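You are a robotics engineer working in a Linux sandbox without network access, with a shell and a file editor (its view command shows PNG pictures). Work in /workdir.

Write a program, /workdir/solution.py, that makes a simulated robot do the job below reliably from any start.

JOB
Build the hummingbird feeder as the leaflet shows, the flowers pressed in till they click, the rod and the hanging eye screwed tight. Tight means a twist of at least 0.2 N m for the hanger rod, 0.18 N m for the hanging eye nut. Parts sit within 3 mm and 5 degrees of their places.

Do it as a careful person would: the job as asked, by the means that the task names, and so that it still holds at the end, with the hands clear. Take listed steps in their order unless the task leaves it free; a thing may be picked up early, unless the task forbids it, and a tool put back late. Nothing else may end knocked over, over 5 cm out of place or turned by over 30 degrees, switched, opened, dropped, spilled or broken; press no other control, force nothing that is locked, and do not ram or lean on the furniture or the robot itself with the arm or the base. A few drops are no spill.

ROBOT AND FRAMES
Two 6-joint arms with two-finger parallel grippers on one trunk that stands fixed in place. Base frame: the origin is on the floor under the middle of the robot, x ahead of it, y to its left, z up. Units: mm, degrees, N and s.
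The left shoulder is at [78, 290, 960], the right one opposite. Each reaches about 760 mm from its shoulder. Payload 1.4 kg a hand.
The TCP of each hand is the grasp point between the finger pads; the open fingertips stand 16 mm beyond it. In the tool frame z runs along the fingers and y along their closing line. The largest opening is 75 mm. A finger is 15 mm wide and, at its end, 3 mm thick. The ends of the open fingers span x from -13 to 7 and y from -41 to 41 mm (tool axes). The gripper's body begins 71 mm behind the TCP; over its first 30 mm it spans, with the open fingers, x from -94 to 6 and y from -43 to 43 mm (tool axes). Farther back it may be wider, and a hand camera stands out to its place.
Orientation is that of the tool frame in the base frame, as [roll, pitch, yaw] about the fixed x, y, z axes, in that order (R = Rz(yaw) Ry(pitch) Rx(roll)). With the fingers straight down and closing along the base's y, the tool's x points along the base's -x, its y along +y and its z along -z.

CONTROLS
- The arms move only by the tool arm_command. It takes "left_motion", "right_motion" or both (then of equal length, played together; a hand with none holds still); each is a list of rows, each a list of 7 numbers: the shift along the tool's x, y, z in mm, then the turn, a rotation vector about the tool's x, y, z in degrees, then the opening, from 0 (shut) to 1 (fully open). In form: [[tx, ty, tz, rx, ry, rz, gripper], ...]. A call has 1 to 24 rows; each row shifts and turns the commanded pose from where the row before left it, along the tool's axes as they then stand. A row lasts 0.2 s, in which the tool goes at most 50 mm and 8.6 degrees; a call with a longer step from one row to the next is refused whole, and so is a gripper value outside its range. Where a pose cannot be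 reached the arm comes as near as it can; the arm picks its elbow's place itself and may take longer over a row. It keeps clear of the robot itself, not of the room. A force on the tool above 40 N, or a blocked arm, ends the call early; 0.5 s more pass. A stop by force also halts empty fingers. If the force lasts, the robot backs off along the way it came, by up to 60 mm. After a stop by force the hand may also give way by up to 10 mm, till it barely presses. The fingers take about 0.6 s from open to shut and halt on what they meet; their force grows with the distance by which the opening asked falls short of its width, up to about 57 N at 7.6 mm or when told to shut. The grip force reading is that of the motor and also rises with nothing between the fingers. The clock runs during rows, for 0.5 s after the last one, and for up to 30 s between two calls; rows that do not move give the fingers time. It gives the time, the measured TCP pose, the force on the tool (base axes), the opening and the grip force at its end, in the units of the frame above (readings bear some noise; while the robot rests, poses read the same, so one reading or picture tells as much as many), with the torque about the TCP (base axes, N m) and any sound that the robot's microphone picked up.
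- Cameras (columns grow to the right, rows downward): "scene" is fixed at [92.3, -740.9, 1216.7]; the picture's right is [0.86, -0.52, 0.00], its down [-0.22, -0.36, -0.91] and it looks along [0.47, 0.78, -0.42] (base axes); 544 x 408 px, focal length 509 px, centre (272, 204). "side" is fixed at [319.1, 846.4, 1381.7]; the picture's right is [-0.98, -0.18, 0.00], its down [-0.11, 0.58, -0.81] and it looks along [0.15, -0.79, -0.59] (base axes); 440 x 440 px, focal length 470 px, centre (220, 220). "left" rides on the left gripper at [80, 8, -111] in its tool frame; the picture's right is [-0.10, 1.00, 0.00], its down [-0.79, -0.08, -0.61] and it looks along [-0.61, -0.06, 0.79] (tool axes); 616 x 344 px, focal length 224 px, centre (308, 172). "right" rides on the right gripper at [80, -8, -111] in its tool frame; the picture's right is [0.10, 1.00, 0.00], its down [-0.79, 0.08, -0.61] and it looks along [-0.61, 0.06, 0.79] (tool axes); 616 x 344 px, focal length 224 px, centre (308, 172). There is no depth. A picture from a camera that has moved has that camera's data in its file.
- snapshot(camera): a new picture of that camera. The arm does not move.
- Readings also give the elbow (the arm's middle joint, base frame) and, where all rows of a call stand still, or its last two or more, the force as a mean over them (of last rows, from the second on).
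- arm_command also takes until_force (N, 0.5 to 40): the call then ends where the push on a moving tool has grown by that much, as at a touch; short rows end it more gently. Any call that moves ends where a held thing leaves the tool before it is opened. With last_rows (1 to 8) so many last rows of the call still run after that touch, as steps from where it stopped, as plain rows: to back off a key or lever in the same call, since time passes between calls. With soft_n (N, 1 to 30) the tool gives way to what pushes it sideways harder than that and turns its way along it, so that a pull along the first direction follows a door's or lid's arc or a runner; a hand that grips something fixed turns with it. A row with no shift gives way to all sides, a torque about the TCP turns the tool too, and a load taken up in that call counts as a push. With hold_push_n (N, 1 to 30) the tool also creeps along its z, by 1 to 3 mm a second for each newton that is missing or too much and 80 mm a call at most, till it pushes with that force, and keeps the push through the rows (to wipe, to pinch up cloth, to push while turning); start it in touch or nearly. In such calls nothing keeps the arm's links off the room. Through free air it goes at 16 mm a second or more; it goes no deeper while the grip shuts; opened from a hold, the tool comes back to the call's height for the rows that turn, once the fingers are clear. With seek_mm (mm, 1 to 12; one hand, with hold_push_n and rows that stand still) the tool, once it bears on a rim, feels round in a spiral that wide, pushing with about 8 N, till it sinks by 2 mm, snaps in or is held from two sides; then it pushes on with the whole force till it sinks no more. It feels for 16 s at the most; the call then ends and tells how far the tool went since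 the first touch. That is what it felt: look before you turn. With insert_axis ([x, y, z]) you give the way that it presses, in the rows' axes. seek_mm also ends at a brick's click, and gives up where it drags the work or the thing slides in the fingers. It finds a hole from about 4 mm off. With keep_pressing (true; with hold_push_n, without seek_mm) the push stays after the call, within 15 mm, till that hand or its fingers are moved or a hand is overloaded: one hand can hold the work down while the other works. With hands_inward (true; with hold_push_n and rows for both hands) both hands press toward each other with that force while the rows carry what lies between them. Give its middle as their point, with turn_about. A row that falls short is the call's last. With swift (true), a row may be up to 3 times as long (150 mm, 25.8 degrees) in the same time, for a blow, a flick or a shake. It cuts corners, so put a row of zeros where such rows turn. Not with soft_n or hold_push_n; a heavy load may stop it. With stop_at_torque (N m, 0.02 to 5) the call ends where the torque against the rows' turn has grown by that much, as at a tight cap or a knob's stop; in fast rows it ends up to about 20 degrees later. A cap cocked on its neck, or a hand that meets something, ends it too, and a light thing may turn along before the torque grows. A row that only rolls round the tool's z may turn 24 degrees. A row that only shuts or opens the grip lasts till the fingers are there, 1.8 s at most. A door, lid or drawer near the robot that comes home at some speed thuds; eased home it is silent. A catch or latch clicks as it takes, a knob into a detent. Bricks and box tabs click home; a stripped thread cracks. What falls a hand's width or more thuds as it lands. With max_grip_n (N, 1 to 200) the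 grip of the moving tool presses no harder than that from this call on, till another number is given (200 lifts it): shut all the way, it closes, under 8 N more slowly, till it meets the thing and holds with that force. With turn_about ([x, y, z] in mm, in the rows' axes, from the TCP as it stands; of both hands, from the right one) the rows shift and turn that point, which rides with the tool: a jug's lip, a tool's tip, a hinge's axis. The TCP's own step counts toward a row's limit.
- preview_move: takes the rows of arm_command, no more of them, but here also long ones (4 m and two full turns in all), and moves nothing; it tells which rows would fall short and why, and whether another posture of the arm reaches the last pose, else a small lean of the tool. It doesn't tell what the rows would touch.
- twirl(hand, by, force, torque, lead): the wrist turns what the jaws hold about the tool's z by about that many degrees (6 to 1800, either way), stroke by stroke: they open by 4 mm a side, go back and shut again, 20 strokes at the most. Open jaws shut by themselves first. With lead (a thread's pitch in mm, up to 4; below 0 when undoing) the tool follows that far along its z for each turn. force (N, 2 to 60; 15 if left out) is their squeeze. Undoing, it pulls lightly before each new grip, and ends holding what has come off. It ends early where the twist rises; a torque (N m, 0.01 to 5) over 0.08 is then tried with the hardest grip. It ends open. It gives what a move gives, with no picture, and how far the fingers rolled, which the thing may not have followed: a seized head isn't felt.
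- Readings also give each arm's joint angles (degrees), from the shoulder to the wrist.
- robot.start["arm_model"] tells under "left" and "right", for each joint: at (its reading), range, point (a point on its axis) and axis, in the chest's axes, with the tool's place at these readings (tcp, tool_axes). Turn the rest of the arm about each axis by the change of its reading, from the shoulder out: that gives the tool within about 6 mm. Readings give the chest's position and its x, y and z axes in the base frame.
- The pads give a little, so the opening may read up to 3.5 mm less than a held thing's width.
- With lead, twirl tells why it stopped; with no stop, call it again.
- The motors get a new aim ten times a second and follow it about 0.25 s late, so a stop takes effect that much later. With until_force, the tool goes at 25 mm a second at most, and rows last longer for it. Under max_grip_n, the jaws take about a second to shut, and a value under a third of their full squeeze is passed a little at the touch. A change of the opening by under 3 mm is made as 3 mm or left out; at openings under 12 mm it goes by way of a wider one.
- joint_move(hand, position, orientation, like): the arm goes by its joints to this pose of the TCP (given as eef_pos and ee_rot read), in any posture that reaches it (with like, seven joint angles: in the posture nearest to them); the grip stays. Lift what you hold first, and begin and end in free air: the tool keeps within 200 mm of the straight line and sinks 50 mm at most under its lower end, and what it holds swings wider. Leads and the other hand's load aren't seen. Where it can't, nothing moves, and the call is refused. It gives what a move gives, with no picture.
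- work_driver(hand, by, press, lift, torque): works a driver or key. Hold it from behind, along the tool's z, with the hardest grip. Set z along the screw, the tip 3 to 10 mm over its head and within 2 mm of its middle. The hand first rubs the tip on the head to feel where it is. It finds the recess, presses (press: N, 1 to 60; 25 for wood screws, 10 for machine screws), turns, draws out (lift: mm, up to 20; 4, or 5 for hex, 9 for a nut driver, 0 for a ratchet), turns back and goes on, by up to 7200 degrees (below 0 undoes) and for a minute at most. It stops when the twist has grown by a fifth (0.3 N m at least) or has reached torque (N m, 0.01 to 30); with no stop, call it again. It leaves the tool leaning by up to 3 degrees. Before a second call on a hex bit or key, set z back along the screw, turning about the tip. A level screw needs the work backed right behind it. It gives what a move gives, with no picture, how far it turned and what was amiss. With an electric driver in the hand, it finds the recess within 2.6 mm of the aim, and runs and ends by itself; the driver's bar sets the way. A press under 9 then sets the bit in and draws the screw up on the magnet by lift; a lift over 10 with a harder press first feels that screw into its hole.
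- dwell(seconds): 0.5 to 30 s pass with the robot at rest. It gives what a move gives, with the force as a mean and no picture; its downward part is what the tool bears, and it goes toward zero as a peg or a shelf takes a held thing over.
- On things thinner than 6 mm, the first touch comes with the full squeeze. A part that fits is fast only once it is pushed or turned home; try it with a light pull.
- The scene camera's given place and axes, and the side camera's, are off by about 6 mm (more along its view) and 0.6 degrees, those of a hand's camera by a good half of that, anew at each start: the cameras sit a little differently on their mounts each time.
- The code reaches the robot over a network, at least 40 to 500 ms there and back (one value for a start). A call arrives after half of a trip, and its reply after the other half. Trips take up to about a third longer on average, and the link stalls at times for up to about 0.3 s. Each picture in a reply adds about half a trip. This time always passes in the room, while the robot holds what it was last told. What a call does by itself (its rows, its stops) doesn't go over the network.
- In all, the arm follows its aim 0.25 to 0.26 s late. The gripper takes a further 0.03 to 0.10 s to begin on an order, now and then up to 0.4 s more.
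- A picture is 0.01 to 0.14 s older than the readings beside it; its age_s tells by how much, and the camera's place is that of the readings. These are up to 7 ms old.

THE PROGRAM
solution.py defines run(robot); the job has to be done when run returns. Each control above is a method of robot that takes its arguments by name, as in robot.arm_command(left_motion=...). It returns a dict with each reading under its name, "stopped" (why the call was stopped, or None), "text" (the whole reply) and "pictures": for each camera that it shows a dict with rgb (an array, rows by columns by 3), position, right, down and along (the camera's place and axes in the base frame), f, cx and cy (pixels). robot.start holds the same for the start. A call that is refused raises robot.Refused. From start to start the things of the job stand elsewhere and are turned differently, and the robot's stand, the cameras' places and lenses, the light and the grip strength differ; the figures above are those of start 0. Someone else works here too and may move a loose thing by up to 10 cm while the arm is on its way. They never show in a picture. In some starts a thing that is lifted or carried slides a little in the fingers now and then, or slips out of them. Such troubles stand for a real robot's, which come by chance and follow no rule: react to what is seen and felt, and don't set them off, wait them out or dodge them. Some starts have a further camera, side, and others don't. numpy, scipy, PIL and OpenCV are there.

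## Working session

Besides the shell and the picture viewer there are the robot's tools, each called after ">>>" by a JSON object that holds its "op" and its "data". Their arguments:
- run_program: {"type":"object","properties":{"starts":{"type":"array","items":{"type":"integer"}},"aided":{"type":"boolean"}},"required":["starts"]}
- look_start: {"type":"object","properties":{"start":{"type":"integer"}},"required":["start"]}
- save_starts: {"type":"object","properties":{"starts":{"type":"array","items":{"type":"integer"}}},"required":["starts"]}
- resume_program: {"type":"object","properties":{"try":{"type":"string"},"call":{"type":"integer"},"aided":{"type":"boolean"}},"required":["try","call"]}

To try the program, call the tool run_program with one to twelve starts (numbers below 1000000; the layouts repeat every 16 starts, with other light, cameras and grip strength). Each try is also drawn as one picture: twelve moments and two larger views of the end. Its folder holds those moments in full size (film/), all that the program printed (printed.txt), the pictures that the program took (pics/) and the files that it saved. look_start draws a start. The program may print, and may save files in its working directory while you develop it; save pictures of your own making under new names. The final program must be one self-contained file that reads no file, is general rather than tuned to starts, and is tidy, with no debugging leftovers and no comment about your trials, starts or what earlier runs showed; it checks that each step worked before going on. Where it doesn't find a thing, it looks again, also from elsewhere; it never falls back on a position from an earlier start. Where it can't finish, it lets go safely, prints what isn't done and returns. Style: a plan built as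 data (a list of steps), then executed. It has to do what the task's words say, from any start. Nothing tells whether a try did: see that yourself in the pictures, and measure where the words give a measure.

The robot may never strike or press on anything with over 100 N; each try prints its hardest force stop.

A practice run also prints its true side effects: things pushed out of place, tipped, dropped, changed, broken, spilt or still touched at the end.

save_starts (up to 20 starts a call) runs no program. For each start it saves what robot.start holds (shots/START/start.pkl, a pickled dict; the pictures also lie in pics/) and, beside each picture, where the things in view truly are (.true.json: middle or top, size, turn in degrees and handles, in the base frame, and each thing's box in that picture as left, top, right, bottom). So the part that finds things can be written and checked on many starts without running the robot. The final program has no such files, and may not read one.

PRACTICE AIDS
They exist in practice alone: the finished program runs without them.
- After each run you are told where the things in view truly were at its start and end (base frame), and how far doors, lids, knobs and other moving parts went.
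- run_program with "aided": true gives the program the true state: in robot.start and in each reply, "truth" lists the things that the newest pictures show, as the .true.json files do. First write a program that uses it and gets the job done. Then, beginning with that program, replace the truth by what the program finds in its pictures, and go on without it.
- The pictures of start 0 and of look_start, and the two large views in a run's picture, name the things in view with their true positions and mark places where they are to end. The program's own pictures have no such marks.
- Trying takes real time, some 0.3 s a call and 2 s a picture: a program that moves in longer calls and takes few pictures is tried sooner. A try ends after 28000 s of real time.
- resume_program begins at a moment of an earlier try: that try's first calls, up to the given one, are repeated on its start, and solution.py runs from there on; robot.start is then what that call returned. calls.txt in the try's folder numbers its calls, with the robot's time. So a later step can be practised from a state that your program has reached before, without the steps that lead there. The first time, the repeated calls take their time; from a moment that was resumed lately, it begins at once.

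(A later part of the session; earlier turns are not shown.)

```bash
cd /workdir/dev && wc -l src/*.py && cat src/j_fitting.py
```

```text
   152 src/a_geometry.py
   144 src/b_shapes.py
   158 src/c_pictures.py
   246 src/d_world.py
   137 src/e_arm.py
   157 src/f_finding.py
   289 src/g_hand.py
   129 src/h_grasps.py
   253 src/i_looking.py
   420 src/j_fitting.py
   182 src/k_screwing.py
    44 src/l_plan.py
  2311 total


# ---------------------------------------------------------------- fitting parts

# What a part sits on and how high in that one's frame; how far above that it meets its hole or pin, with which
# height of its own; from how high it comes; how well it must be aimed; how far the fingers may lean; the turns it
# may have; and where it comes to rest before it is pressed or screwed on.
Seat = namedtuple('Seat', 'on height mouth aim clear tolerance lean turns rest', defaults=[AZIMUTHS, 0.0])
SEATS = {'cover': Seat('basin', 29.0, 34.0, 5.0, 55, 1.0, 40), 'ring': Seat('cover', 9.0, 18.8, 0.0, 45, 1.2, 40, AZIMUTHS[::6]),
         'flower': Seat('cover', 1.0, 8.0, 0.0, 30, 0.9, 22, rest=1.3), 'rod': Seat('basin', 56.8, 11.2, 0.0, 33, 0.9, 22, rest=8.8),
         'roof': Seat('rod', 58.3, 57.7, 22.5, 99, 1.2, 32), 'cup': Seat('rod', 101.9, 36.6, 0.0, 58, 0.9, 25),
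         'nut': Seat('rod', 129.6, 8.9, 0.0, 30, 0.9, 22, rest=6.5)}
THREADED = ('rod', 'nut')
PECKS = 1.8 * np.r_[np.zeros((2, 3)), around([0, 180, 90, 270])]
ON_ITS_SIDE = frame((0, 16, 18.6), rot((97.5, 0, 0)))
PRESSES = (22, 30, 38)
AWKWARD = 6.0
EASY_REACH = 455.0


class Mount:
    """A part on its way onto its seat. Heights count from where it is to end."""

    def __init__(self, part, port=None):
        self.part, self.port, self.seat, self.turn = part, port, SEATS[part.kind], 0.0
        self.offset = self.seat.height * UP + (0 if port is None else PORT_RADIUS * around(90.0 * port))
        self.keyed = len(self.seat.turns) < len(AZIMUTHS)

    def pose(self, height=0.0):
        return self.part.world.parts[self.seat.on].pose @ frame(self.offset + height * UP) @ spin(self.turn)

    def goal(self):
        return Goal(self.pose() @ spin(-self.turn), self.seat.turns, self.seat.clear, 60 * (self.part.kind in THREADED), True, self.seat.lean)

    def tool(self, height):
        return self.pose(height) @ inv(self.part.local)

    @property
    def point(self):
        return put(self.part.pose, self.seat.aim * UP)

    @property
    def mouth(self):
        return put(self.pose(self.seat.mouth), self.seat.aim * UP)

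    @property
    def height(self):
        return put(inv(self.pose()), self.point)[2] - self.seat.aim

    @property
    def aside(self):
        return norm(put(inv(self.pose()), self.point)[:2])

    @property
    def tilt(self):
        return angle(self.part.pose[:3, 2], self.pose()[:3, 2])

    @property
    def askew(self):
        return heading(self.part.pose[:3, 0] @ self.pose()[:3, :3])

    def touch(self):
        """Takes in that the part bears on something, so that it cannot be above its rim."""
        world, above = self.part.world, self.height - self.seat.mouth
        if 0 < above < 4:
            own, below = (lever(self.point - body.place) @ body.jacobian() for body in (self.part, world.parts[self.seat.on]))
            world.learn((own - below)[2:3] / 0.4, np.array([-0.3 - above]) / 0.4)

    def entered(self):
        return self.height < self.seat.mouth - min(3.0, 0.6 * (self.seat.mouth - self.seat.rest))

    def seated(self):
        square = abs(self.askew) < 4 and self.height < 2.5 if self.keyed else self.height < self.seat.rest + 4
        return square and self.aside < 3 and self.tilt < 4


class Handler(Looker):
    """Takes parts and sets them down."""

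    def __init__(self, robot):
        super().__init__(robot)
        self.homes, self.site = {}, None

    def choose(self, part, pose, goal, extra=np.zeros((0, 3))):
        """The best grasp of either hand that takes the part from the pose to the goal."""
        others = np.r_[self.left.obstacles(skip=[part], arms=False), extra]
        found = [best_grasp(hand, part, pose, goal, others) for hand in self.hands]
        return min((grasp for grasp in found if grasp), key=lambda grasp: grasp.cost, default=None)

    def stretch(self, point):
        """How far the nearer arm has to reach out for the point."""
        return min(norm((point - hand.chain.points[0])[:2]) for hand in self.hands)

    def wide_parts(self, *kinds):
        """Points on parts of the feeder as they will sit where it is finished."""
        heights = {'basin': 0, 'ring': 38, 'rod': 57, 'roof': 114}
        site = self.basin.place if self.site is None else self.site
        return np.concatenate([SHAPES[kind].cloud + site + heights[kind] * UP for kind in kinds])

    def inland(self, spot):
        """The spot, drawn in from the board's long edges toward the middle of where the wide parts first stood."""
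        middle = np.mean([self.homes.get(part, part.place)[0] for part in self.world.things() if part.shape.radius > 50])
        return np.r_[np.clip(spot[0], middle - 80, middle + 80), spot[1:]]

    def rests(self, part, pose):
        """The ways to set down a part that has the pose: where it is, or where a wide part first stood.

        It may be left as it is or be set upright; a flower that stands on its head can only be laid on its side.
        """
        others = np.r_[self.left.obstacles(skip=[part], arms=False), self.wide_parts('basin', 'ring')]
        others = others[others[:, 2] < self.world.board + 70, :2]
        own = np.append(put(pose, part.shape.middle)[:2], put(pose, part.shape.cloud)[:, 2].min())
        spots = [own]
        for other, home in self.homes.items():
            spare = min(other.shape.radius - part.shape.radius - 10, 0.55 * other.shape.radius)
            ways = around([heading(hand.chain.points[0] - home) for hand in self.hands] + [0, 90, 270])
            spots += map(self.inland, [home, *home + spare * ways] if spare > 15 else [home] if spare > -18 else [])
        for spot in spots:
            free = norm(others - spot[:2]).min() - 3
            if free > part.shape.radius and not on_its_head(pose):
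                yield Goal(frame(spot), AZIMUTHS, 30, rights=40 * (part.kind == 'nut' and not upright(pose)))
            for there in frame(spot) @ spin(AZIMUTHS[::3]) if free > part.shape.size and not upright(pose) else ():
                yield Goal(there @ frame(-own) @ pose, [0.0], 30, lean=np.inf)
                if on_its_head(pose):
                    yield Goal(there @ ON_ITS_SIDE, AZIMUTHS, 30, lean=np.inf)

    def relay(self, part, goal, limit=np.inf):
        """Moves the part to a spot from which it goes to the goal at a cost under the limit. Returns whether there was one.

        With no limit and no such spot, it is at least brought nearer.
        """
        options, nearer, shoulder = [], [], min((hand.chain.points[0] for hand in self.hands), key=lambda point: norm(point - goal.pose[:3, 3]))
        rests = sorted(self.rests(part, part.pose), key=lambda rest: norm(rest.pose[:3, 3] - shoulder) + 1000 * (not upright(rest.pose)))
        for rest in rests:
            first = self.choose(part, part.pose, rest)
            second = first and self.choose(part, rest.pose, goal)
            if second and second.cost < limit:
                options.append((second.cost + first.cost / 2, first, rest))
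                if len(options) == 6 or second.cost + first.cost < AWKWARD:
                    break
            elif first and limit == np.inf and norm(rest.pose[:3, 3] - shoulder) < norm(part.place - shoulder) - 40:
                nearer.append((first.cost + norm(rest.pose[:3, 3] - shoulder) / 10, first, rest))
        cost, first, rest = min(options or nearer, key=lambda option: option[0], default=(None, None, None))
        if first:
            self.trace('relay', part.kind, first.hand.side, first.cost, cost - first.cost / 2, rest.pose[:3, 3], upright(rest.pose))
            self.take(part, first)
            self.set_down(first.hand, rest)
        return first is not None

    def fetch(self, part, mounts):
        """Takes the part with the grasp that best suits one of the mounts. Returns the hand and that mount."""
        if part.carried:
            return part.parent, mounts[0]
        for last in (False, False, False, True):
            self.locate(part)
            options = [(grasp, mount) for mount in mounts for grasp in [self.choose(part, part.pose, mount.goal())] if grasp]
            grasp, mount = min(options, key=lambda option: option[0].cost, default=(None, mounts[0]))
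            self.trace('fetch', part.kind, part.place, grasp and (grasp.hand.side, round(grasp.cost, 1), round(angle(grasp.tool[:3, 2], -UP))))
            if last or grasp and grasp.cost < AWKWARD or not self.relay(part, mount.goal(), grasp.cost - 2.5 if grasp else np.inf):
                break
        if grasp is None:
            raise Trouble('no hand gets the %s to its seat' % part.kind)
        self.take(part, grasp)
        return grasp.hand, mount

    def take(self, part, grasp):
        hand, planned = grasp.hand, part.pose
        hand.grip = grasp.opening / OPEN
        self.make_room(hand, planned @ grasp.tool)
        outside = hand.outside(planned @ grasp.tool, 50)
        self.move(hand, outside)
        for back in (50, 18):
            picture = hand.picture()
            if not self.study(picture, [part]) and (back > 20 or self.world.outline(picture, part, 8)[1] > 0.6):
                part.sure = False
                raise Trouble('the %s is not where it was' % part.kind)
            if back > 20:
                way = gap(planned @ grasp.tool, outside)
                hand.line(moved(part.pose @ grasp.tool, way * 18 / max(18, norm(way[:3]))), speed=70)
        self.close_in(hand, part.pose @ grasp.tool)
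        if part.parent is None and part.pose[2, 2] > 0.999 and part.shape.radius > 50:
            self.homes.setdefault(part, part.place)
        self.grasp(hand, part)
        self.lift(hand)
        self.look(hand, part)
        self.trace('took', part.kind, hand.width, gap(inv(grasp.tool), part.local))

    def lift(self, hand, height=30):
        """Lifts the held part straight up; off the build, far enough to clear it."""
        part = hand.held
        if part is not self.basin and norm((part.place - self.basin.place)[:2]) < 60:
            height = max(5, SEATS[part.kind].clear - Mount(part).height)
        hand.line(raised(hand.pose, height))

    def close_in(self, hand, pose, tolerance=1.8):
        for speed in (70, 40, 40, 40, 40):
            if norm(gap(hand.pose, pose)[:3]) > tolerance:
                hand.line(pose, speed=speed)

    def pinch(self, hand, hold):
        hand.set_fingers(0, hold.force)
        return abs(hand.width - hold.width + 1) < 4

    def grasp(self, hand, part):
        """Shuts the fingers on a round part, which centres it between them."""
        hold, opening = hold_for(part, part.pose), hand.width
        if not self.pinch(hand, hold):
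            self.trace('missed', hand.width)
            hand.set_fingers(opening)
            part.sure = False
            raise Trouble('the fingers missed the %s' % part.kind)
        hand.held, hand.held_width, hand.taken_at, hand.sounds, part.level = part, hand.width, part.pose, '', False
        part.hand_to(hand)
        self.world.forget(hand.misjudged, *MISJUDGED.get(part.kind, (0.5, 0.0)))
        part.loosen([0.7, 3, 0.7, 4, 1.5, 0.5])
        local, rows = part.local, np.zeros((2, len(self.world.state)))
        rows[0, part.at] = lever(local[:3, 2] * hold.height)[1] / 0.4
        rows[1, part.at[3:]] = np.cross(local[:3, 2], (0, 1, 0)) / 1.5
        self.world.learn(rows, -np.array([put(local, hold.height * UP)[1] / 0.4, np.degrees(local[1, 2]) / 1.5]))

    def let_go(self, hand, parent):
        """Eases off, opens the fingers and draws them away."""
        part, hand.held = hand.held, None
        part.hand_to(parent)
        part.loosen([1.5, 1.5, 2, 1.5, 1.5, 1.5])
        hand.queue([hand.slack] * 2)
        hand.set_fingers(hand.width + 14)
        hand.withdraw()

    def set_down(self, hand, goal):
        part, turn = hand.held, best_turn(hand, goal)
        if turn is None:
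            raise Trouble('the %s cannot be set down there' % part.kind)
        pose = goal.pose @ spin(turn)
        self.move(hand, raised(pose, 28) @ inv(righted(hand, goal)))
        self.look(hand, part, self.built()[0])
        part.put_at(righted(hand, goal))
        hand.line(raised(pose, 8) @ inv(part.local), speed=50)
        hand.dip(part.place, part.place[2] - pose[2, 3] + 3)
        self.let_go(hand, None)

    def put_away(self, hand):
        """Sets down what the hand holds at a free spot, or else where it was taken."""
        self.lift(hand, 10)
        rests = self.rests(hand.held, hand.taken_at) if hand.held is not self.basin else ()
        self.set_down(hand, next((rest for rest in rests if best_turn(hand, rest) is not None), Goal(hand.taken_at, AZIMUTHS, 30)))

    def clear_space(self):
        """Picks the site for finishing the feeder, and moves those parts away that no hand could take once it grows there."""
        small = [part for part in self.world.things() if part.parent is None and part.shape.radius < 30]
        costs = {part: self.choose(part, part.pose, Goal(part.pose, [0.0], 30)) for part in small}
        hemmed_in = any(costs[part] is None and norm(part.place - self.basin.place) < 150 for part in small)
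        home = self.inland(self.homes.get(self.parts['cover'], self.basin.place))
        if hemmed_in or self.stretch(self.basin.place) > max(EASY_REACH, self.stretch(home) + 25):
            self.site = home
        for part, now in costs.items():
            wide = self.wide_parts('basin', 'ring', *(('rod', 'roof') if part.kind in ('cup', 'nut') else ()))
            if now and norm(wide - part.place).min() < 130:
                later = self.choose(part, part.pose, Goal(part.pose, [0.0], 30), wide)
                self.trace('space', part.kind, now.cost, later and later.cost, quiet=True)
                if later is None or later.cost > now.cost + 5:
                    self.locate(part)
                    self.relay(part, Goal(frame(wide.mean(0) + 60 * UP), AZIMUTHS, 30))

    def carry_build(self):
        """Carries the build by its stud to the site where it is to be finished."""
        if self.site is not None and norm(self.basin.place - self.site) > 40:
            goal = Goal(frame(self.site), AZIMUTHS, 30)
            grasp = self.choose(self.basin, self.basin.pose, goal)
            if grasp is None:
                raise Trouble('no hand can carry the basin')
            self.trace('carry', grasp.hand.side, grasp.cost, angle(grasp.tool[:3, 2], -UP), self.site)
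            self.take(self.basin, grasp)
            self.set_down(grasp.hand, goal)
            self.locate_build()
        self.site = None


class Fitter(Handler):
    """Puts parts on their seats."""

    def __init__(self, robot):
        super().__init__(robot)
        self.free_ports = [0, 1, 2, 3]

    def aim(self, hand, mount, offset):
        """Brings the held part to where the shoulder alone can dip it into its hole, or onto its pin."""
        seat, far = mount.seat, True
        for last in [False] * 5 + [True]:
            if far:
                hand.line(frame(hand.above(mount.point, 9) + offset) @ mount.tool(seat.mouth), speed=50)
            seen = self.measure(hand, mount.part)
            miss, above = norm(hand.miss(mount.point, mount.mouth + offset)), mount.height - seat.mouth
            self.trace('aim', above, hand.miss(mount.point, mount.mouth + offset), 'tilt', mount.tilt, ''.join(part.kind[:2] for part in seen))
            far = miss > 6 or not 2.0 < above < 15 or mount.tilt > 5
            if last or not far and miss < seat.tolerance:
                return
            if not far:
                hand.trim(mount.point, mount.mouth + offset)

    def enter(self, hand, mount):
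        """Dips the part, and nudges it if it bears on a rim. Returns whether it may be in."""
        hand.dip(mount.point, mount.height - mount.seat.mouth + 5.5)
        self.measure(hand, mount.part)
        self.trace('dipped', mount.height - mount.seat.mouth, 'aside', mount.aside, 'tilt', mount.tilt, true=mount.part.kind)
        if mount.aside < 5 and not mount.entered():
            hand.press(mount.point, 6)
            self.measure(hand, mount.part)
            self.trace('nudged', mount.height - mount.seat.mouth, 'aside', mount.aside, 'tilt', mount.tilt, true=mount.part.kind)
            mount.touch()
        return mount.aside < 5 and (mount.entered() or mount.part.kind in THREADED)

    def insert(self, hand, mount, finish):
        """Brings the held part over its seat and tries to start it in, until finish tells that it is home."""
        seat, turn = mount.seat, best_turn(hand, mount.goal())
        if turn is None:
            raise Trouble('the %s sits badly in the fingers' % mount.part.kind)
        mount.turn = turn
        self.move(hand, mount.tool(seat.clear))
        self.watch(hand, mount.mouth, *mount.pose() @ spin([0, -50, -100] if mount.part.kind in THREADED else [0]) @ inv(mount.part.local))
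        self.measure(hand, mount.part)
        if norm(gap(hand.pose, mount.tool(seat.clear))[:2]) > 12:
            self.move(hand, mount.tool(seat.clear))
        for offset in PECKS:
            self.aim(hand, mount, offset)
            if self.enter(hand, mount) and finish(hand, mount):
                return
            hand.line(raised(hand.pose, max(seat.mouth + 7 - mount.height, 3)), speed=50, free=False)
        raise Trouble('the %s does not go in' % mount.part.kind)

    def lower(self, hand, mount):
        """Lowers the part as far as it goes. Returns whether it is then well in."""
        before = np.inf
        while mount.seat.rest + 1.5 < mount.height < before - 2.5:
            before = mount.height
            hand.line(mount.tool(max(before - 16, mount.seat.rest - 3)), speed=40, free=False)
            self.trace('lower', mount.height, mount.aside)
        return mount.height < mount.seat.mouth - 8

    def click(self, hand, mount):
        """Presses the held flower harder and harder. Returns whether it has clicked, or at least stays in its port."""
        for force in PRESSES:
            hand.press(mount.point, force)
            self.trace('press', force, hand.most_push(), hand.sounds, mount.height, mount.aside)
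            if 'snap' in hand.sounds:
                break
            self.measure(hand, mount.part)
            if not mount.entered():
                return False
        return True

    def poke(self, hand, mount, axes):
        """Presses a flower that stands loose in its port with the shut fingertips, until it clicks."""
        top = mount.part.shape.height * UP
        hand.set_fingers(0, 20)
        self.move(hand, frame(put(mount.part.pose, top) + 30 * UP, axes) @ frame(-TIP * UP))
        self.measure(hand, mount.part)
        self.close_in(hand, frame(put(mount.part.pose, top) + hand.above(put(hand.pose, TIP * UP), 7), axes) @ frame(-TIP * UP))
        hand.dip(put(hand.pose, TIP * UP), 9)
        for force in PRESSES:
            if 'snap' not in hand.sounds:
                hand.press(put(hand.pose, TIP * UP), force)
                self.trace('poke', force, hand.sounds, put(inv(mount.part.pose) @ hand.pose, TIP * UP), true='flower')
        hand.line(raised(hand.pose, 35), free=False)

    def on_seat(self, mount, eyes):
        """Looks at a part that has been let go. Returns whether it is seen on its seat."""
        part, pictures = mount.part, [eye.picture() for eye in eyes]
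        for picture in pictures:
            self.study(picture, self.built())

        def trial(local):
            part.put_at(local, [1.2, 1.2, 3, 2, 2, 3])
            return max([self.world.track(picture, part, 1.0) for picture in pictures])
        resting = inv(self.basin.pose) @ mount.pose(mount.seat.rest)
        part.sure = bool(self.world.best_of(part, [partial(trial, local) for local in (resting, part.local)], 0.4, 0.7))
        self.trace('released', part.sure, mount.height, mount.aside, mount.tilt, mount.askew, mount.seated(), true=part.kind)
        if not part.sure:
            part.put_at(resting, [1.2, 1.2, 3, 2, 2, 3])
        return part.sure and mount.seated()

    def release(self, hand, mount):
        """Lets go of the part. Returns whether it is seen on its seat, from here or on a closer look."""
        self.let_go(hand, self.basin)
        if not mount.keyed:
            mount.turn += mount.askew
        return self.on_seat(mount, self.hands) or any(self.on_seat(mount, [eye]) for eye in self.viewers(mount.pose()[:3, 3]))

    def fasten(self, mount):
        """From now on the part counts as mounted, square on its seat."""
        part, sideways = mount.part, [0, 1, 3, 4]
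        misses = gap(part.local, inv(self.basin.pose) @ mount.pose())
        self.world.learn(np.eye(len(self.world.state))[part.at[sideways]] / 0.4, misses[sideways] / 0.4)
        part.fitted = part.sure = True

    def fit(self, name):
        """Sets a part on its seat."""
        hand, mount = self.fetch(self.parts[name], [Mount(self.parts[name])])
        self.insert(hand, mount, self.lower)
        if not self.release(hand, mount):
            raise Trouble('the %s is not on its seat' % name)
        self.fasten(mount)

    def click_in(self, count):
        """Presses flowers into the ports until so many have clicked. Those near the arms go first and leave room for the others."""
        while len(self.free_ports) > len(FLOWERS) - count:
            flower = min((self.parts[name] for name in FLOWERS if not self.parts[name].fitted),
                         key=lambda part: (part.parent is None, not part.known, self.stretch(part.place)))
            hand, mount = self.fetch(flower, [Mount(flower, port) for port in self.free_ports])
            self.insert(hand, mount, self.click)
            axes = hand.pose[:3, :3]
            try:
                if self.release(hand, mount) and 'snap' not in hand.sounds:
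                    self.poke(hand, mount, axes)
                if 'snap' not in hand.sounds:
                    raise Trouble('the flower does not click')
            finally:
                if 'snap' in hand.sounds:
                    self.free_ports.remove(mount.port)
                    self.fasten(mount)
```

```bash
cd /workdir/dev && cat src/k_screwing.py src/l_plan.py src/i_looking.py
```

```text
# ---------------------------------------------------------------- screwing

PITCH = 1.2
TIGHT = 0.35
SWEEP = np.arange(-180, 180, 7.5)
KNOBS = {'rod': Hold(78, 23.4, 60, 4, 57), 'nut': Hold(8, 26, 1.5, 6, 57)}

# A hand holds a part with this tool pose, in the frame of the screw's axis, and turns it from start to end.
Stroke = namedtuple('Stroke', 'hand tool start end place')


def sweep(hand, axis, tool, points, width):
    """For each turn in SWEEP, how far the hand can take the tool pose clockwise about the axis from there."""
    poses = axis @ spin(SWEEP) @ tool
    q, room = hand.reach(poses)
    free = (room > 5) & (hand.clearance(poses, points, width)[0] > 2)
    linked = free & np.roll(free, 1) & (np.abs(q - np.roll(q, 1, 0)).max(1) < 16)
    return 7.5 * np.array([next(k for k in range(len(SWEEP)) if k == 30 or not linked[i - k]) for i in range(len(SWEEP))])


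def swing(hand, axis, tool, start, end, pace, push=0.0):
    """Takes the tool about the axis from one turn to another, pace degrees a row at most; if asked, pushing down meanwhile."""
    turns = start + np.r_[0, eased(int(1.5 * abs(end - start) / pace) + 2)[:, 0]] * (end - start)
    if not hand.follow(hand.reach(axis @ spin(turns) @ tool)[0], free=not push, push=push):
        raise Trouble('the %s arm was stopped in its stroke' % hand.side)


def bear_down(hand, *pushes):
    hand.queue([hand.slack + hand.lead_for(hand.q, push) for push in pushes])


class Builder(Fitter):
    """Screws the threaded parts on. Pushing down on them keeps the basin from turning along."""

    def axis(self, part):
        """An upright frame on the screw's axis, at the foot of the part."""
        height = KNOBS[part.kind].height
        return frame(put(part.pose, height * UP) - height * UP)

    def start_thread(self, hand, mount):
        """Gives the held part its first turn. Returns whether it then withstands a light pull."""
        part = mount.part
        axis = frame(mount.pose(mount.height)[:3, 3])
        tool = inv(axis) @ hand.pose
        span = sweep(hand, axis, tool, hand.obstacles(), hand.width)[len(SWEEP) // 2]
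        bear_down(hand, 2, 4)
        swing(hand, axis, tool, 0, -span, 14, push=4.0)
        hand.send([hand.slack] * 2)
        self.measure(hand, part)
        pose, before = hand.pose, mount.height
        hand.line(raised(pose, 15), speed=40, free=False)
        self.basin.loosen([2, 2, 4, 1, 1, 4])
        self.measure(hand, part)
        holds = mount.height < min(before + 4.5, mount.seat.mouth + 2)
        self.trace('pull', span, 'before', before, 'after', mount.height, 'rose', hand.pose[2, 3] - pose[2, 3], holds, true=part.kind)
        if holds:
            hand.line(raised(pose, -1), speed=40, free=False)
            self.basin.loosen([2, 2, 4, 1, 1, 4])
        self.basin.level = False
        return holds

    def screw_on(self, name):
        """Starts a threaded part on its thread."""
        hand, mount = self.fetch(self.parts[name], [Mount(self.parts[name])])
        self.insert(hand, mount, self.start_thread)
        if not self.release(hand, mount) and not (mount.part.sure and mount.tilt < 10):
            raise Trouble('the %s does not stay on its thread' % name)
        self.fasten(mount)

    def best_stroke(self, part):
        """The longest stroke that either hand can make, steep ones preferred."""
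        hold, axis, others, options = KNOBS[part.kind], self.axis(part), self.left.obstacles(skip=[part], arms=False), []
        pitches = np.arange(0, 61, 7.5)
        for hand in self.hands:
            for pitch, tool in zip(pitches, grips(hold, pitches)[0]):
                spans = sweep(hand, axis, tool, others, hold.width + 16)
                start = SWEEP[spans.argmax()]
                options.append((spans.max() - 1.5 * abs(pitch - 5), Stroke(hand, tool, start, start - spans.max(), part.place)))
        stroke = max(options, key=lambda option: option[0])[1]
        self.trace('stroke', stroke.hand.side, angle(stroke.tool[:3, 2], -UP), stroke.start, stroke.end)
        if stroke.start - stroke.end < 30:
            raise Trouble('no hand can turn the %s' % part.kind)
        return stroke

    def get_ready(self, part, stroke):
        """Keeps to the stroke while the build stays where it was planned; else takes a hand to the start of a new one."""
        if stroke and norm((part.place - stroke.place)[:2]) < 10:
            return stroke
        if stroke:
            stroke.hand.withdraw()
        stroke = self.best_stroke(part)
        hand, poses = stroke.hand, self.axis(part) @ spin(np.linspace(stroke.start, stroke.end, 6)) @ stroke.tool
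        hand.grip = (KNOBS[part.kind].width + 16) / OPEN
        self.make_room(hand, poses[0])
        self.move(hand, hand.outside(poses[0]))
        self.watch(hand, part.place, *poses)
        self.measure(hand, part)
        return stroke

    def regrip(self, stroke, part):
        """Grips the part at the start of the stroke. Returns its axis."""
        axis = self.axis(part)
        self.close_in(stroke.hand, axis @ spin(stroke.start) @ stroke.tool, 2.5)
        if not self.pinch(stroke.hand, KNOBS[part.kind]):
            self.trace('missed', stroke.hand.width)
            raise Trouble('the fingers missed the %s' % part.kind)
        return axis

    def swing_back(self, stroke, mount, axis, end, push):
        """Lets go at the end of a stroke, returns to its start and looks. Returns how far the build has turned along."""
        hand, part, ring = stroke.hand, mount.part, self.built()[0]
        bear_down(hand, 0.6 * push, 0.3 * push, -0.5, -0.5)
        hand.set_fingers(hand.width + 17)
        swing(hand, axis, stroke.tool, end, stroke.start, 24)
        pictures = [eye.picture() for eye in (hand, self.other(hand))]
        along = self.world.turn_to_fit(max(pictures, key=lambda picture: self.world.outline(picture, ring, 8)[1]), ring)
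        self.basin.put_at(self.basin.local @ spin(along))
        self.basin.loosen([1.5, 1.5, 0, 0, 0, 2])
        sunk = np.clip(mount.height, 0, (stroke.start - end) / 360 * PITCH)
        part.put_at(raised(part.local, -sunk) @ spin(end - stroke.start - along))
        part.loosen([0, 0, 0.6, 0, 0, 8 * bool(part.shape.symmetry)])
        seen = [self.study(picture, [*self.built(), part]) for picture in pictures]
        self.trace('seen', [''.join(mark.kind[:2] for mark in marks) for marks in seen], quiet=True)
        if not any(seen):
            self.measure(hand, part)
        return abs(along)

    def run_down(self, stroke, mount):
        """Makes one quick stroke. Returns whether the part is near its seat, or turns the whole build along."""
        hand, axis = stroke.hand, self.regrip(stroke, mount.part)
        bear_down(hand, 4, 8)
        swing(hand, axis, stroke.tool, stroke.start, stroke.end, 18, 8.0)
        twist = hand.twist
        along = self.swing_back(stroke, mount, axis, stroke.end, 8.0)
        self.trace('stroked', mount.height, 'along', along, 'twist', twist, self.basin.place, true=mount.part.kind)
        return mount.height < 1.2 or along > 15

    def wrench(self, stroke, mount):
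        """Makes one stroke leg by leg, pushing the harder the more twist is felt. Returns the twist reached."""
        hand, axis, push, felt = stroke.hand, self.regrip(stroke, mount.part), 14.0, [0.0]
        ends = np.linspace(stroke.start, stroke.end, max(4, int((stroke.start - stroke.end) / 30)) + 1)
        for start, end in zip(ends, ends[1:]):
            push = min(push + 5 * (felt[-1] > 0.18), hand.most_push(), 32)
            bear_down(hand, *([5, 10, push] if len(felt) == 1 else [push]))
            swing(hand, axis, stroke.tool, start, end, 12, push)
            felt.append(hand.twist)
            self.trace('leg', push, felt[-1], hand.reading[hand.side + '_contact_force'], hand.most_push())
            if np.mean(felt[-2:]) > TIGHT:
                break
        along = self.swing_back(stroke, mount, axis, end, push)
        self.trace('wrenched', mount.height, 'along', along, self.basin.place, true=mount.part.kind)
        return np.mean(felt[-2:])

    def tighten(self, name):
        """Turns a started part stroke by stroke until it sits on its seat and takes a firm twist."""
        mount, stroke, near, turned, twists = Mount(self.parts[name]), None, False, 0, [0.0, 0.0]
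        while turned < 14 * 360:
            stroke = self.get_ready(mount.part, stroke)
            turned += stroke.start - stroke.end
            if not near:
                near = self.run_down(stroke, mount)
                continue
            twists.append(self.wrench(stroke, mount))
            if mount.height < 3 and (twists[-1] > TIGHT or min(twists[-3:]) > 0.7 * TIGHT):
                stroke.hand.withdraw()
                return
        raise Trouble('the %s does not get tight' % name)

    def recover(self):
        """Sets down what the hands hold and takes them clear, as far as that works."""
        for hand in self.hands:
            with suppress(Trouble, self.robot.Refused):
                if hand.held:
                    self.put_away(hand)
                hand.queue([hand.slack])
                hand.set_fingers(hand.width + 14)
                hand.withdraw()
        for hand in self.hands:
            with suppress(Trouble, self.robot.Refused):
                self.stand_aside(hand)


# ---------------------------------------------------------------- the plan

# A step that is not needed only makes the later ones easier.
Step = namedtuple('Step', 'text action arguments needed', defaults=[(), True])
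PLAN = [Step('look over the table', Builder.survey, needed=False),
        Step('find the basin', Builder.locate_build),
        Step('put the cover on the basin', Builder.fit, ['cover']),
        Step('make room around the feeder', Builder.clear_space, needed=False),
        Step('put the perch ring on the cover', Builder.fit, ['ring']),
        Step('bring the feeder within easy reach', Builder.carry_build, needed=False),
        *[Step('press in flower %d' % number, Builder.click_in, [number]) for number in (1, 2, 3, 4)],
        Step('start the hanger rod on its thread', Builder.screw_on, ['rod']),
        Step('screw the hanger rod tight', Builder.tighten, ['rod']),
        Step('slide the rain roof onto the rod', Builder.fit, ['roof']),
        Step('slide the ant moat onto the rod', Builder.fit, ['cup']),
        Step('start the hanging eye on its thread', Builder.screw_on, ['nut']),
        Step('screw the hanging eye tight', Builder.tighten, ['nut'])]
TRIES = 6


def carry_out(builder, step):
    """Tries a step, and again after whatever went wrong. Returns whether it worked."""
    for attempt in range(TRIES):
        try:
            if attempt and builder.basin.known:
                builder.locate_build()
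            step.action(builder, *step.arguments)
            return True
        except (Trouble, builder.robot.Refused) as trouble:
            print('Could not %s: %s.' % (step.text, trouble))
            builder.recover()
    return False


def run(robot):
    builder = Builder(robot)
    for index, step in enumerate(PLAN):
        if not carry_out(builder, step) and step.needed:
            print('Not done: %s.' % '; '.join(step.text for step in PLAN[index:] if step.needed))
            return
    builder.recover()
    print('The feeder is built.')


# ---------------------------------------------------------------- looking

# Hand, place of the TCP, azimuth and pitch from which its camera sees a stretch of the table.
LOOKOUTS = [('left', 330, 370, 1000, 5, 0), ('left', 470, 300, 975, 0, 12), ('right', 330, -270, 1000, 0, 0),
            ('right', 470, -200, 975, 8, 12), ('left', 450, 140, 970, -15, 12), ('right', 420, -60, 970, 20, 12),
            ('left', 320, 150, 995, -15, -3), ('right', 460, -380, 970, -8, 12), ('left', 440, 460, 970, 15, 12),
            ('right', 300, -80, 995, 20, -3)]
ASIDE = {'left': (250, 420, 990), 'right': (250, -380, 990)}

# How far a held part may have slid down between the fingers, and by how much it may have swung.
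SLIPS = [(0, 0), (0, 11), (0, -11), (7, 0), (15, 0), (23, 0), (-6, 0), (0, 24), (0, -24), (8, 14), (8, -14)]


class Looker:
    """Moves the hands about and keeps track of the parts."""

    def __init__(self, robot):
        self.robot, self.world = robot, World()
        self.left, self.right = self.hands = [Hand(robot, self.world, side) for side in ('left', 'right')]
        self.parts = self.world.parts
        for name in PARTS:
            self.parts[name] = Body(self.world, None, np.eye(4), np.zeros(6), name.split()[0])
        self.basin = self.parts['basin']

    def other(self, hand):
        return self.right if hand is self.left else self.left

    def built(self):
        """What shows where the build stands, the best marks first. The basin counts until the cover hides it."""
        return [part for part in map(self.parts.get, ('ring', 'roof', 'cover', 'rod', 'cup')) if part.fitted] or [self.basin]

    def study(self, picture, parts):
        """Measures those of the parts that the picture shows; returns the quality for each one that it confirms."""
        seen = {}
        for part in dict.fromkeys(mark for part in parts for mark in (self.built() if part is self.basin else [part])):
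            quality = part.known and self.world.track(picture, part, 3.0 if part.parent is None else 1.5)
            if part.parent is picture.camera.parent and quality < 0.45 and self.world.outline(picture, part, 8)[1] > 0.25:
                quality = self.regain(picture, part, quality) or quality
            if quality:
                settle(self.world, part.parent if part.fitted else part)
                seen[part] = quality
            self.trace('study', picture.camera.parent.side, part.kind, round(float(quality), 2), quiet=True)
        return seen

    def regain(self, picture, part, quality):
        """Looks for a held part along the ways in which it may slide and swing between the fingers."""
        local, down = part.local, unit(-part.parent.pose[2, :3] * (1, 0, 1))

        def trial(slide, swing):
            part.put_at(frame(slide * down, rot((0, swing, 0))) @ local, [2.5, 0.5, 3, 1.5, 5, 1.5])
            return self.world.track(picture, part, 0)
        found = self.world.best_of(part, (partial(trial, *slip) for slip in SLIPS), 0.6, 0.75)
        self.trace('regain', part.kind, round(float(quality), 2), round(found, 2), gap(local, part.local))
        return found

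    def refind(self, picture):
        """Looks for the whole build farther afield, in case it has been moved or has turned."""
        local, shifts = self.basin.local, [np.zeros(3), *60 * around(np.arange(6) * 60)]
        keyed = [part for part in self.built() if part.shape.symmetry]

        def trial(mark, shift):
            self.basin.put_at(frame(shift) @ local, [25, 25, 1, 0.3, 0.3, 0])
            for least in (0.2, 0.5):
                quality = self.world.track(picture, mark, 4, least)
                self.basin.loosen([4, 4, 0, 0, 0, 0])
                if quality and keyed:
                    self.basin.put_at(self.basin.local @ spin(self.world.turn_to_fit(picture, keyed[0])), [4, 4, 1, 0.3, 0.3, 3])
            return quality
        found = self.world.best_of(self.basin, (partial(trial, mark, shift) for shift in shifts for mark in self.built()[:2]), 0.55, 0.7)
        self.trace('refind', round(found, 2), gap(local, self.basin.local))
        return found

    def landmarks(self, picture):
        """The parts on the table that the picture shows, the largest first."""
        eye = picture.camera.pose
        near = [part for part in self.world.things() if not part.carried and (part in self.built() or not part.fitted and part is not self.basin)
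                and picture.within(put(inv(eye), part.place)) and norm(part.place - eye[:3, 3]) < PATCHES[part.kind].farthest - 40]
        return sorted(near, key=lambda part: norm(part.place - eye[:3, 3]) / part.shape.size)

    def confirm(self, picture, part):
        """Measures a loose part; where it fits poorly, tries the other ways in which it may rest there."""
        quality = self.world.track(picture, part, 3.0)
        if quality < 0.72 and part.shape.radius < 30 and self.world.outline(picture, part, 8)[1] > 0.45:
            pixel = picture.pixel(put(inv(picture.camera.pose) @ part.pose, STANCES[part.kind][0].seen * UP))
            if self.world.best_of(part, stances(self.world, picture, part, pixel), max(quality, PATCHES[part.kind].least - 0.05), 0.78):
                quality, part.level = 1.0, False
        self.trace('confirm', part.kind, round(float(quality), 2), part.place, angle(part.pose[:3, 2], UP))
        return quality > 0.45

    def overview(self, hand, wanted=None):
        """Checks all that the hand's camera shows against what is believed, and looks for what is missing."""
        picture = hand.picture()
        if hand.width > 40 and not hand.held:
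            self.world.track(picture, hand)
        for part in self.landmarks(picture):
            loose = part.parent is None
            if self.confirm(picture, part) if part is wanted and loose else self.study(picture, [part]):
                part.sure = True
                settle(self.world, part)
            elif loose and (part is wanted or self.world.outline(picture, part, 8)[1] > 0.7):
                part.sure = False
        small = sorted((part for part in self.world.things() if part.kind in ('flower', 'nut')),
                       key=lambda part: (part.parent is None, part.kind == 'nut', part is not wanted, not part.sure))
        for i, part in enumerate(small):
            if part.parent is None and any(twin.known and norm(twin.place - part.place) < 20 for twin in small[:i]):
                part.known = part.sure = False
        find(self.world, picture)

    def look(self, hand, *parts):
        return self.study(hand.picture(), parts)

    def spot_build(self, pictures):
        """Measures the build, and looks farther afield if its wide parts fit poorly. Returns whether they are seen."""
        def quality():
            seen = [self.study(picture, self.built()) for picture in pictures]
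            return max(marks.get(part, 0) for marks in seen for part in self.built()[:3])
        best = quality()
        if best < 0.5 and any(self.refind(picture) for picture in pictures[::-1]):
            best = quality()
        self.basin.sure = best > 0
        return self.basin.sure

    def pictures(self, hand):
        return [hand.picture(), self.other(hand).picture()]

    def measure(self, pictures, part):
        """Measures the build and the part that goes onto it."""
        if not self.spot_build(pictures):
            raise Trouble('the basin is not where it was')
        for picture in pictures if part not in self.built() else ():
            self.study(picture, [part])

    def stand_aside(self, hand):
        self.move(hand, frame(ASIDE[hand.side], pointing(0, 0)), yielding=True)

    def make_room(self, hand, *poses):
        """Sends the other hand aside if it is in the way of this one at any of the tool poses."""
        other = self.other(hand)
        points = np.concatenate([hand.cloud(hand.reach(pose)[0]) for pose in poses])
        if other.clearance(other.pose[None], points, other.width)[0][0] < 45:
            self.stand_aside(other)

    def move(self, hand, pose, yielding=False):
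        """Takes the tool to a pose by a free way. Unless it yields to the other hand, that one makes room."""
        other, (q, room) = self.other(hand), hand.reach(pose)
        if room < -2:
            raise Trouble('the %s arm does not reach' % hand.side)
        if not yielding:
            self.make_room(hand, pose)
        for attempt in range(3):
            spare, path = hand.route(q)
            if (attempt or spare < -5) and not yielding and norm(other.pose[:3, 3] - ASIDE[other.side]) > 50:
                self.stand_aside(other)
                spare, path = hand.route(q)
            if spare < -5:
                spare, path = max((spare, path), hand.detour(q), key=lambda way: way[0])
            self.trace('move', hand.side, pose[:3, 3], angle(pose[:3, 2], -UP), 'spare', spare, attempt, quiet=spare > 0 and not attempt)
            if spare < -12:
                raise Trouble('there is no free way for the %s arm' % hand.side)
            hand.travel(path, 60 if hand.held else 80)
            if np.abs(hand.q - q).max() < 3.5:
                return
        raise Trouble('the %s arm does not get there' % hand.side)

    def lookout(self, side, x, y, z, azimuth, pitch):
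        """Looks out from there, or from higher up if the build is in the way."""
        hand = getattr(self, side)
        poses = frame([(x - 0.6 * up, y, z + up) for up in (0, 40, 80, 120)], pointing(azimuth, pitch))
        poses = poses[(hand.clearance(poses, hand.obstacles(arms=False), OPEN)[0] > 30) & (hand.reach(poses)[1] > 0)]
        if len(poses) and not hand.held:
            hand.grip = 1.0
            self.move(hand, poses[0])
            self.overview(hand)

    def survey(self):
        for count, lookout in enumerate(LOOKOUTS):
            if count >= 4 and all(part.sure for part in self.parts.values() if part.shape.radius > 20):
                break
            self.lookout(*lookout)

    def view_pose(self, hand, point, distances, pitches, points, target=None, slope=-0.42):
        """A pose from which this hand's camera sees the point, with the gripper clear of the points."""
        azimuth, mount = heading(point - hand.chain.points[0]), hand.camera.local
        for distance in distances:
            for pitch in pitches:
                for turn in (0, 15, -15, 35, -35):
                    R = pointing(azimuth + turn, pitch)
                    eye = point - distance * R @ mount[:3, :3] @ unit(np.array([0, slope, 1]))
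                    pose = frame(eye - R @ mount[:3, 3], R)
                    if hand.reach(pose)[1] > 4 and (target is None or self.world.past_parts(eye, point[None], target).all()):
                        near, low = hand.clearance(pose[None], points, OPEN)
                        if near[0] > 50 and low[0] > self.world.board + 40:
                            return pose

    def viewers(self, point, target=None, distances=(230, 270, 320, 380)):
        """Takes one free hand after the other to where its camera sees the point from close by."""
        for hand in sorted(self.hands, key=lambda hand: norm(point - hand.chain.points[0])):
            pose = self.view_pose(hand, point, distances, (10, 22, 35, 0), hand.obstacles(arms=False), target)
            if pose is not None and not hand.held:
                hand.grip = 1.0
                self.move(hand, pose)
                yield hand

    def inspect(self, point, part):
        """Looks for the part at a point, from close by."""
        part.sure = False
        for hand in self.viewers(point + 10 * UP, part):
            self.overview(hand, part)
            break
        return part.sure

    def locate_build(self):
        """Finds the basin with what is mounted on it."""
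        if self.basin in self.built():
            return self.locate(self.basin)
        for hand in self.viewers(self.basin.place + 50 * UP, distances=(270, 320, 380)):
            if self.spot_build([hand.picture()]):
                return
        raise Trouble('the feeder is nowhere to be seen')

    def locate(self, part):
        """Finds a loose part: where it was last seen, else at whatever looked like it, else from the lookouts."""
        if part.known and self.inspect(part.place, part):
            return
        part.hand_to(None)
        checked = []
        for lookout in [None] + LOOKOUTS:
            if lookout:
                self.lookout(*lookout)
            leads = sorted((lead for lead in self.world.leads if lead[1] == part.kind), key=lambda lead: -lead[0])
            self.world.leads = [lead for lead in self.world.leads if lead[1] != part.kind]
            fresh = [point for _, _, point in leads if all(norm(point - old) > 60 for old in checked)]
            for point in [part.place] if part.sure else fresh[:2]:
                if part.sure or all(norm(point - old) > 60 for old in checked):
                    checked.append(point)
                    if self.inspect(point, part) and (norm(part.place - point) < 60 or self.inspect(part.place, part)):
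                        return
        raise Trouble('the %s is nowhere to be seen' % part.kind)

    def watch(self, hand, point, *poses):
        """Puts the other hand where its camera sees the build up to the point, clear of this hand's poses."""
        other, foot = self.other(hand), self.basin.place + 45 * UP
        points = np.concatenate([other.obstacles()] + [hand.cloud(hand.reach(pose)[0]) for pose in poses])
        distances = np.array([220, 260, 310, 370, 430]) + 0.25 * abs(point[2] - foot[2])
        pose = self.view_pose(other, (point + foot) / 2, distances, (45, 35, 25, 53, 60), points, slope=-0.33)
        if pose is not None and norm(gap(other.pose, pose)[:3]) > 25:
            other.grip = 1.0
            with suppress(Trouble):
                self.move(other, pose, yielding=True)
        if pose is None or norm(gap(other.pose, pose)[:3]) > 25:
            self.make_room(hand, *poses)
```

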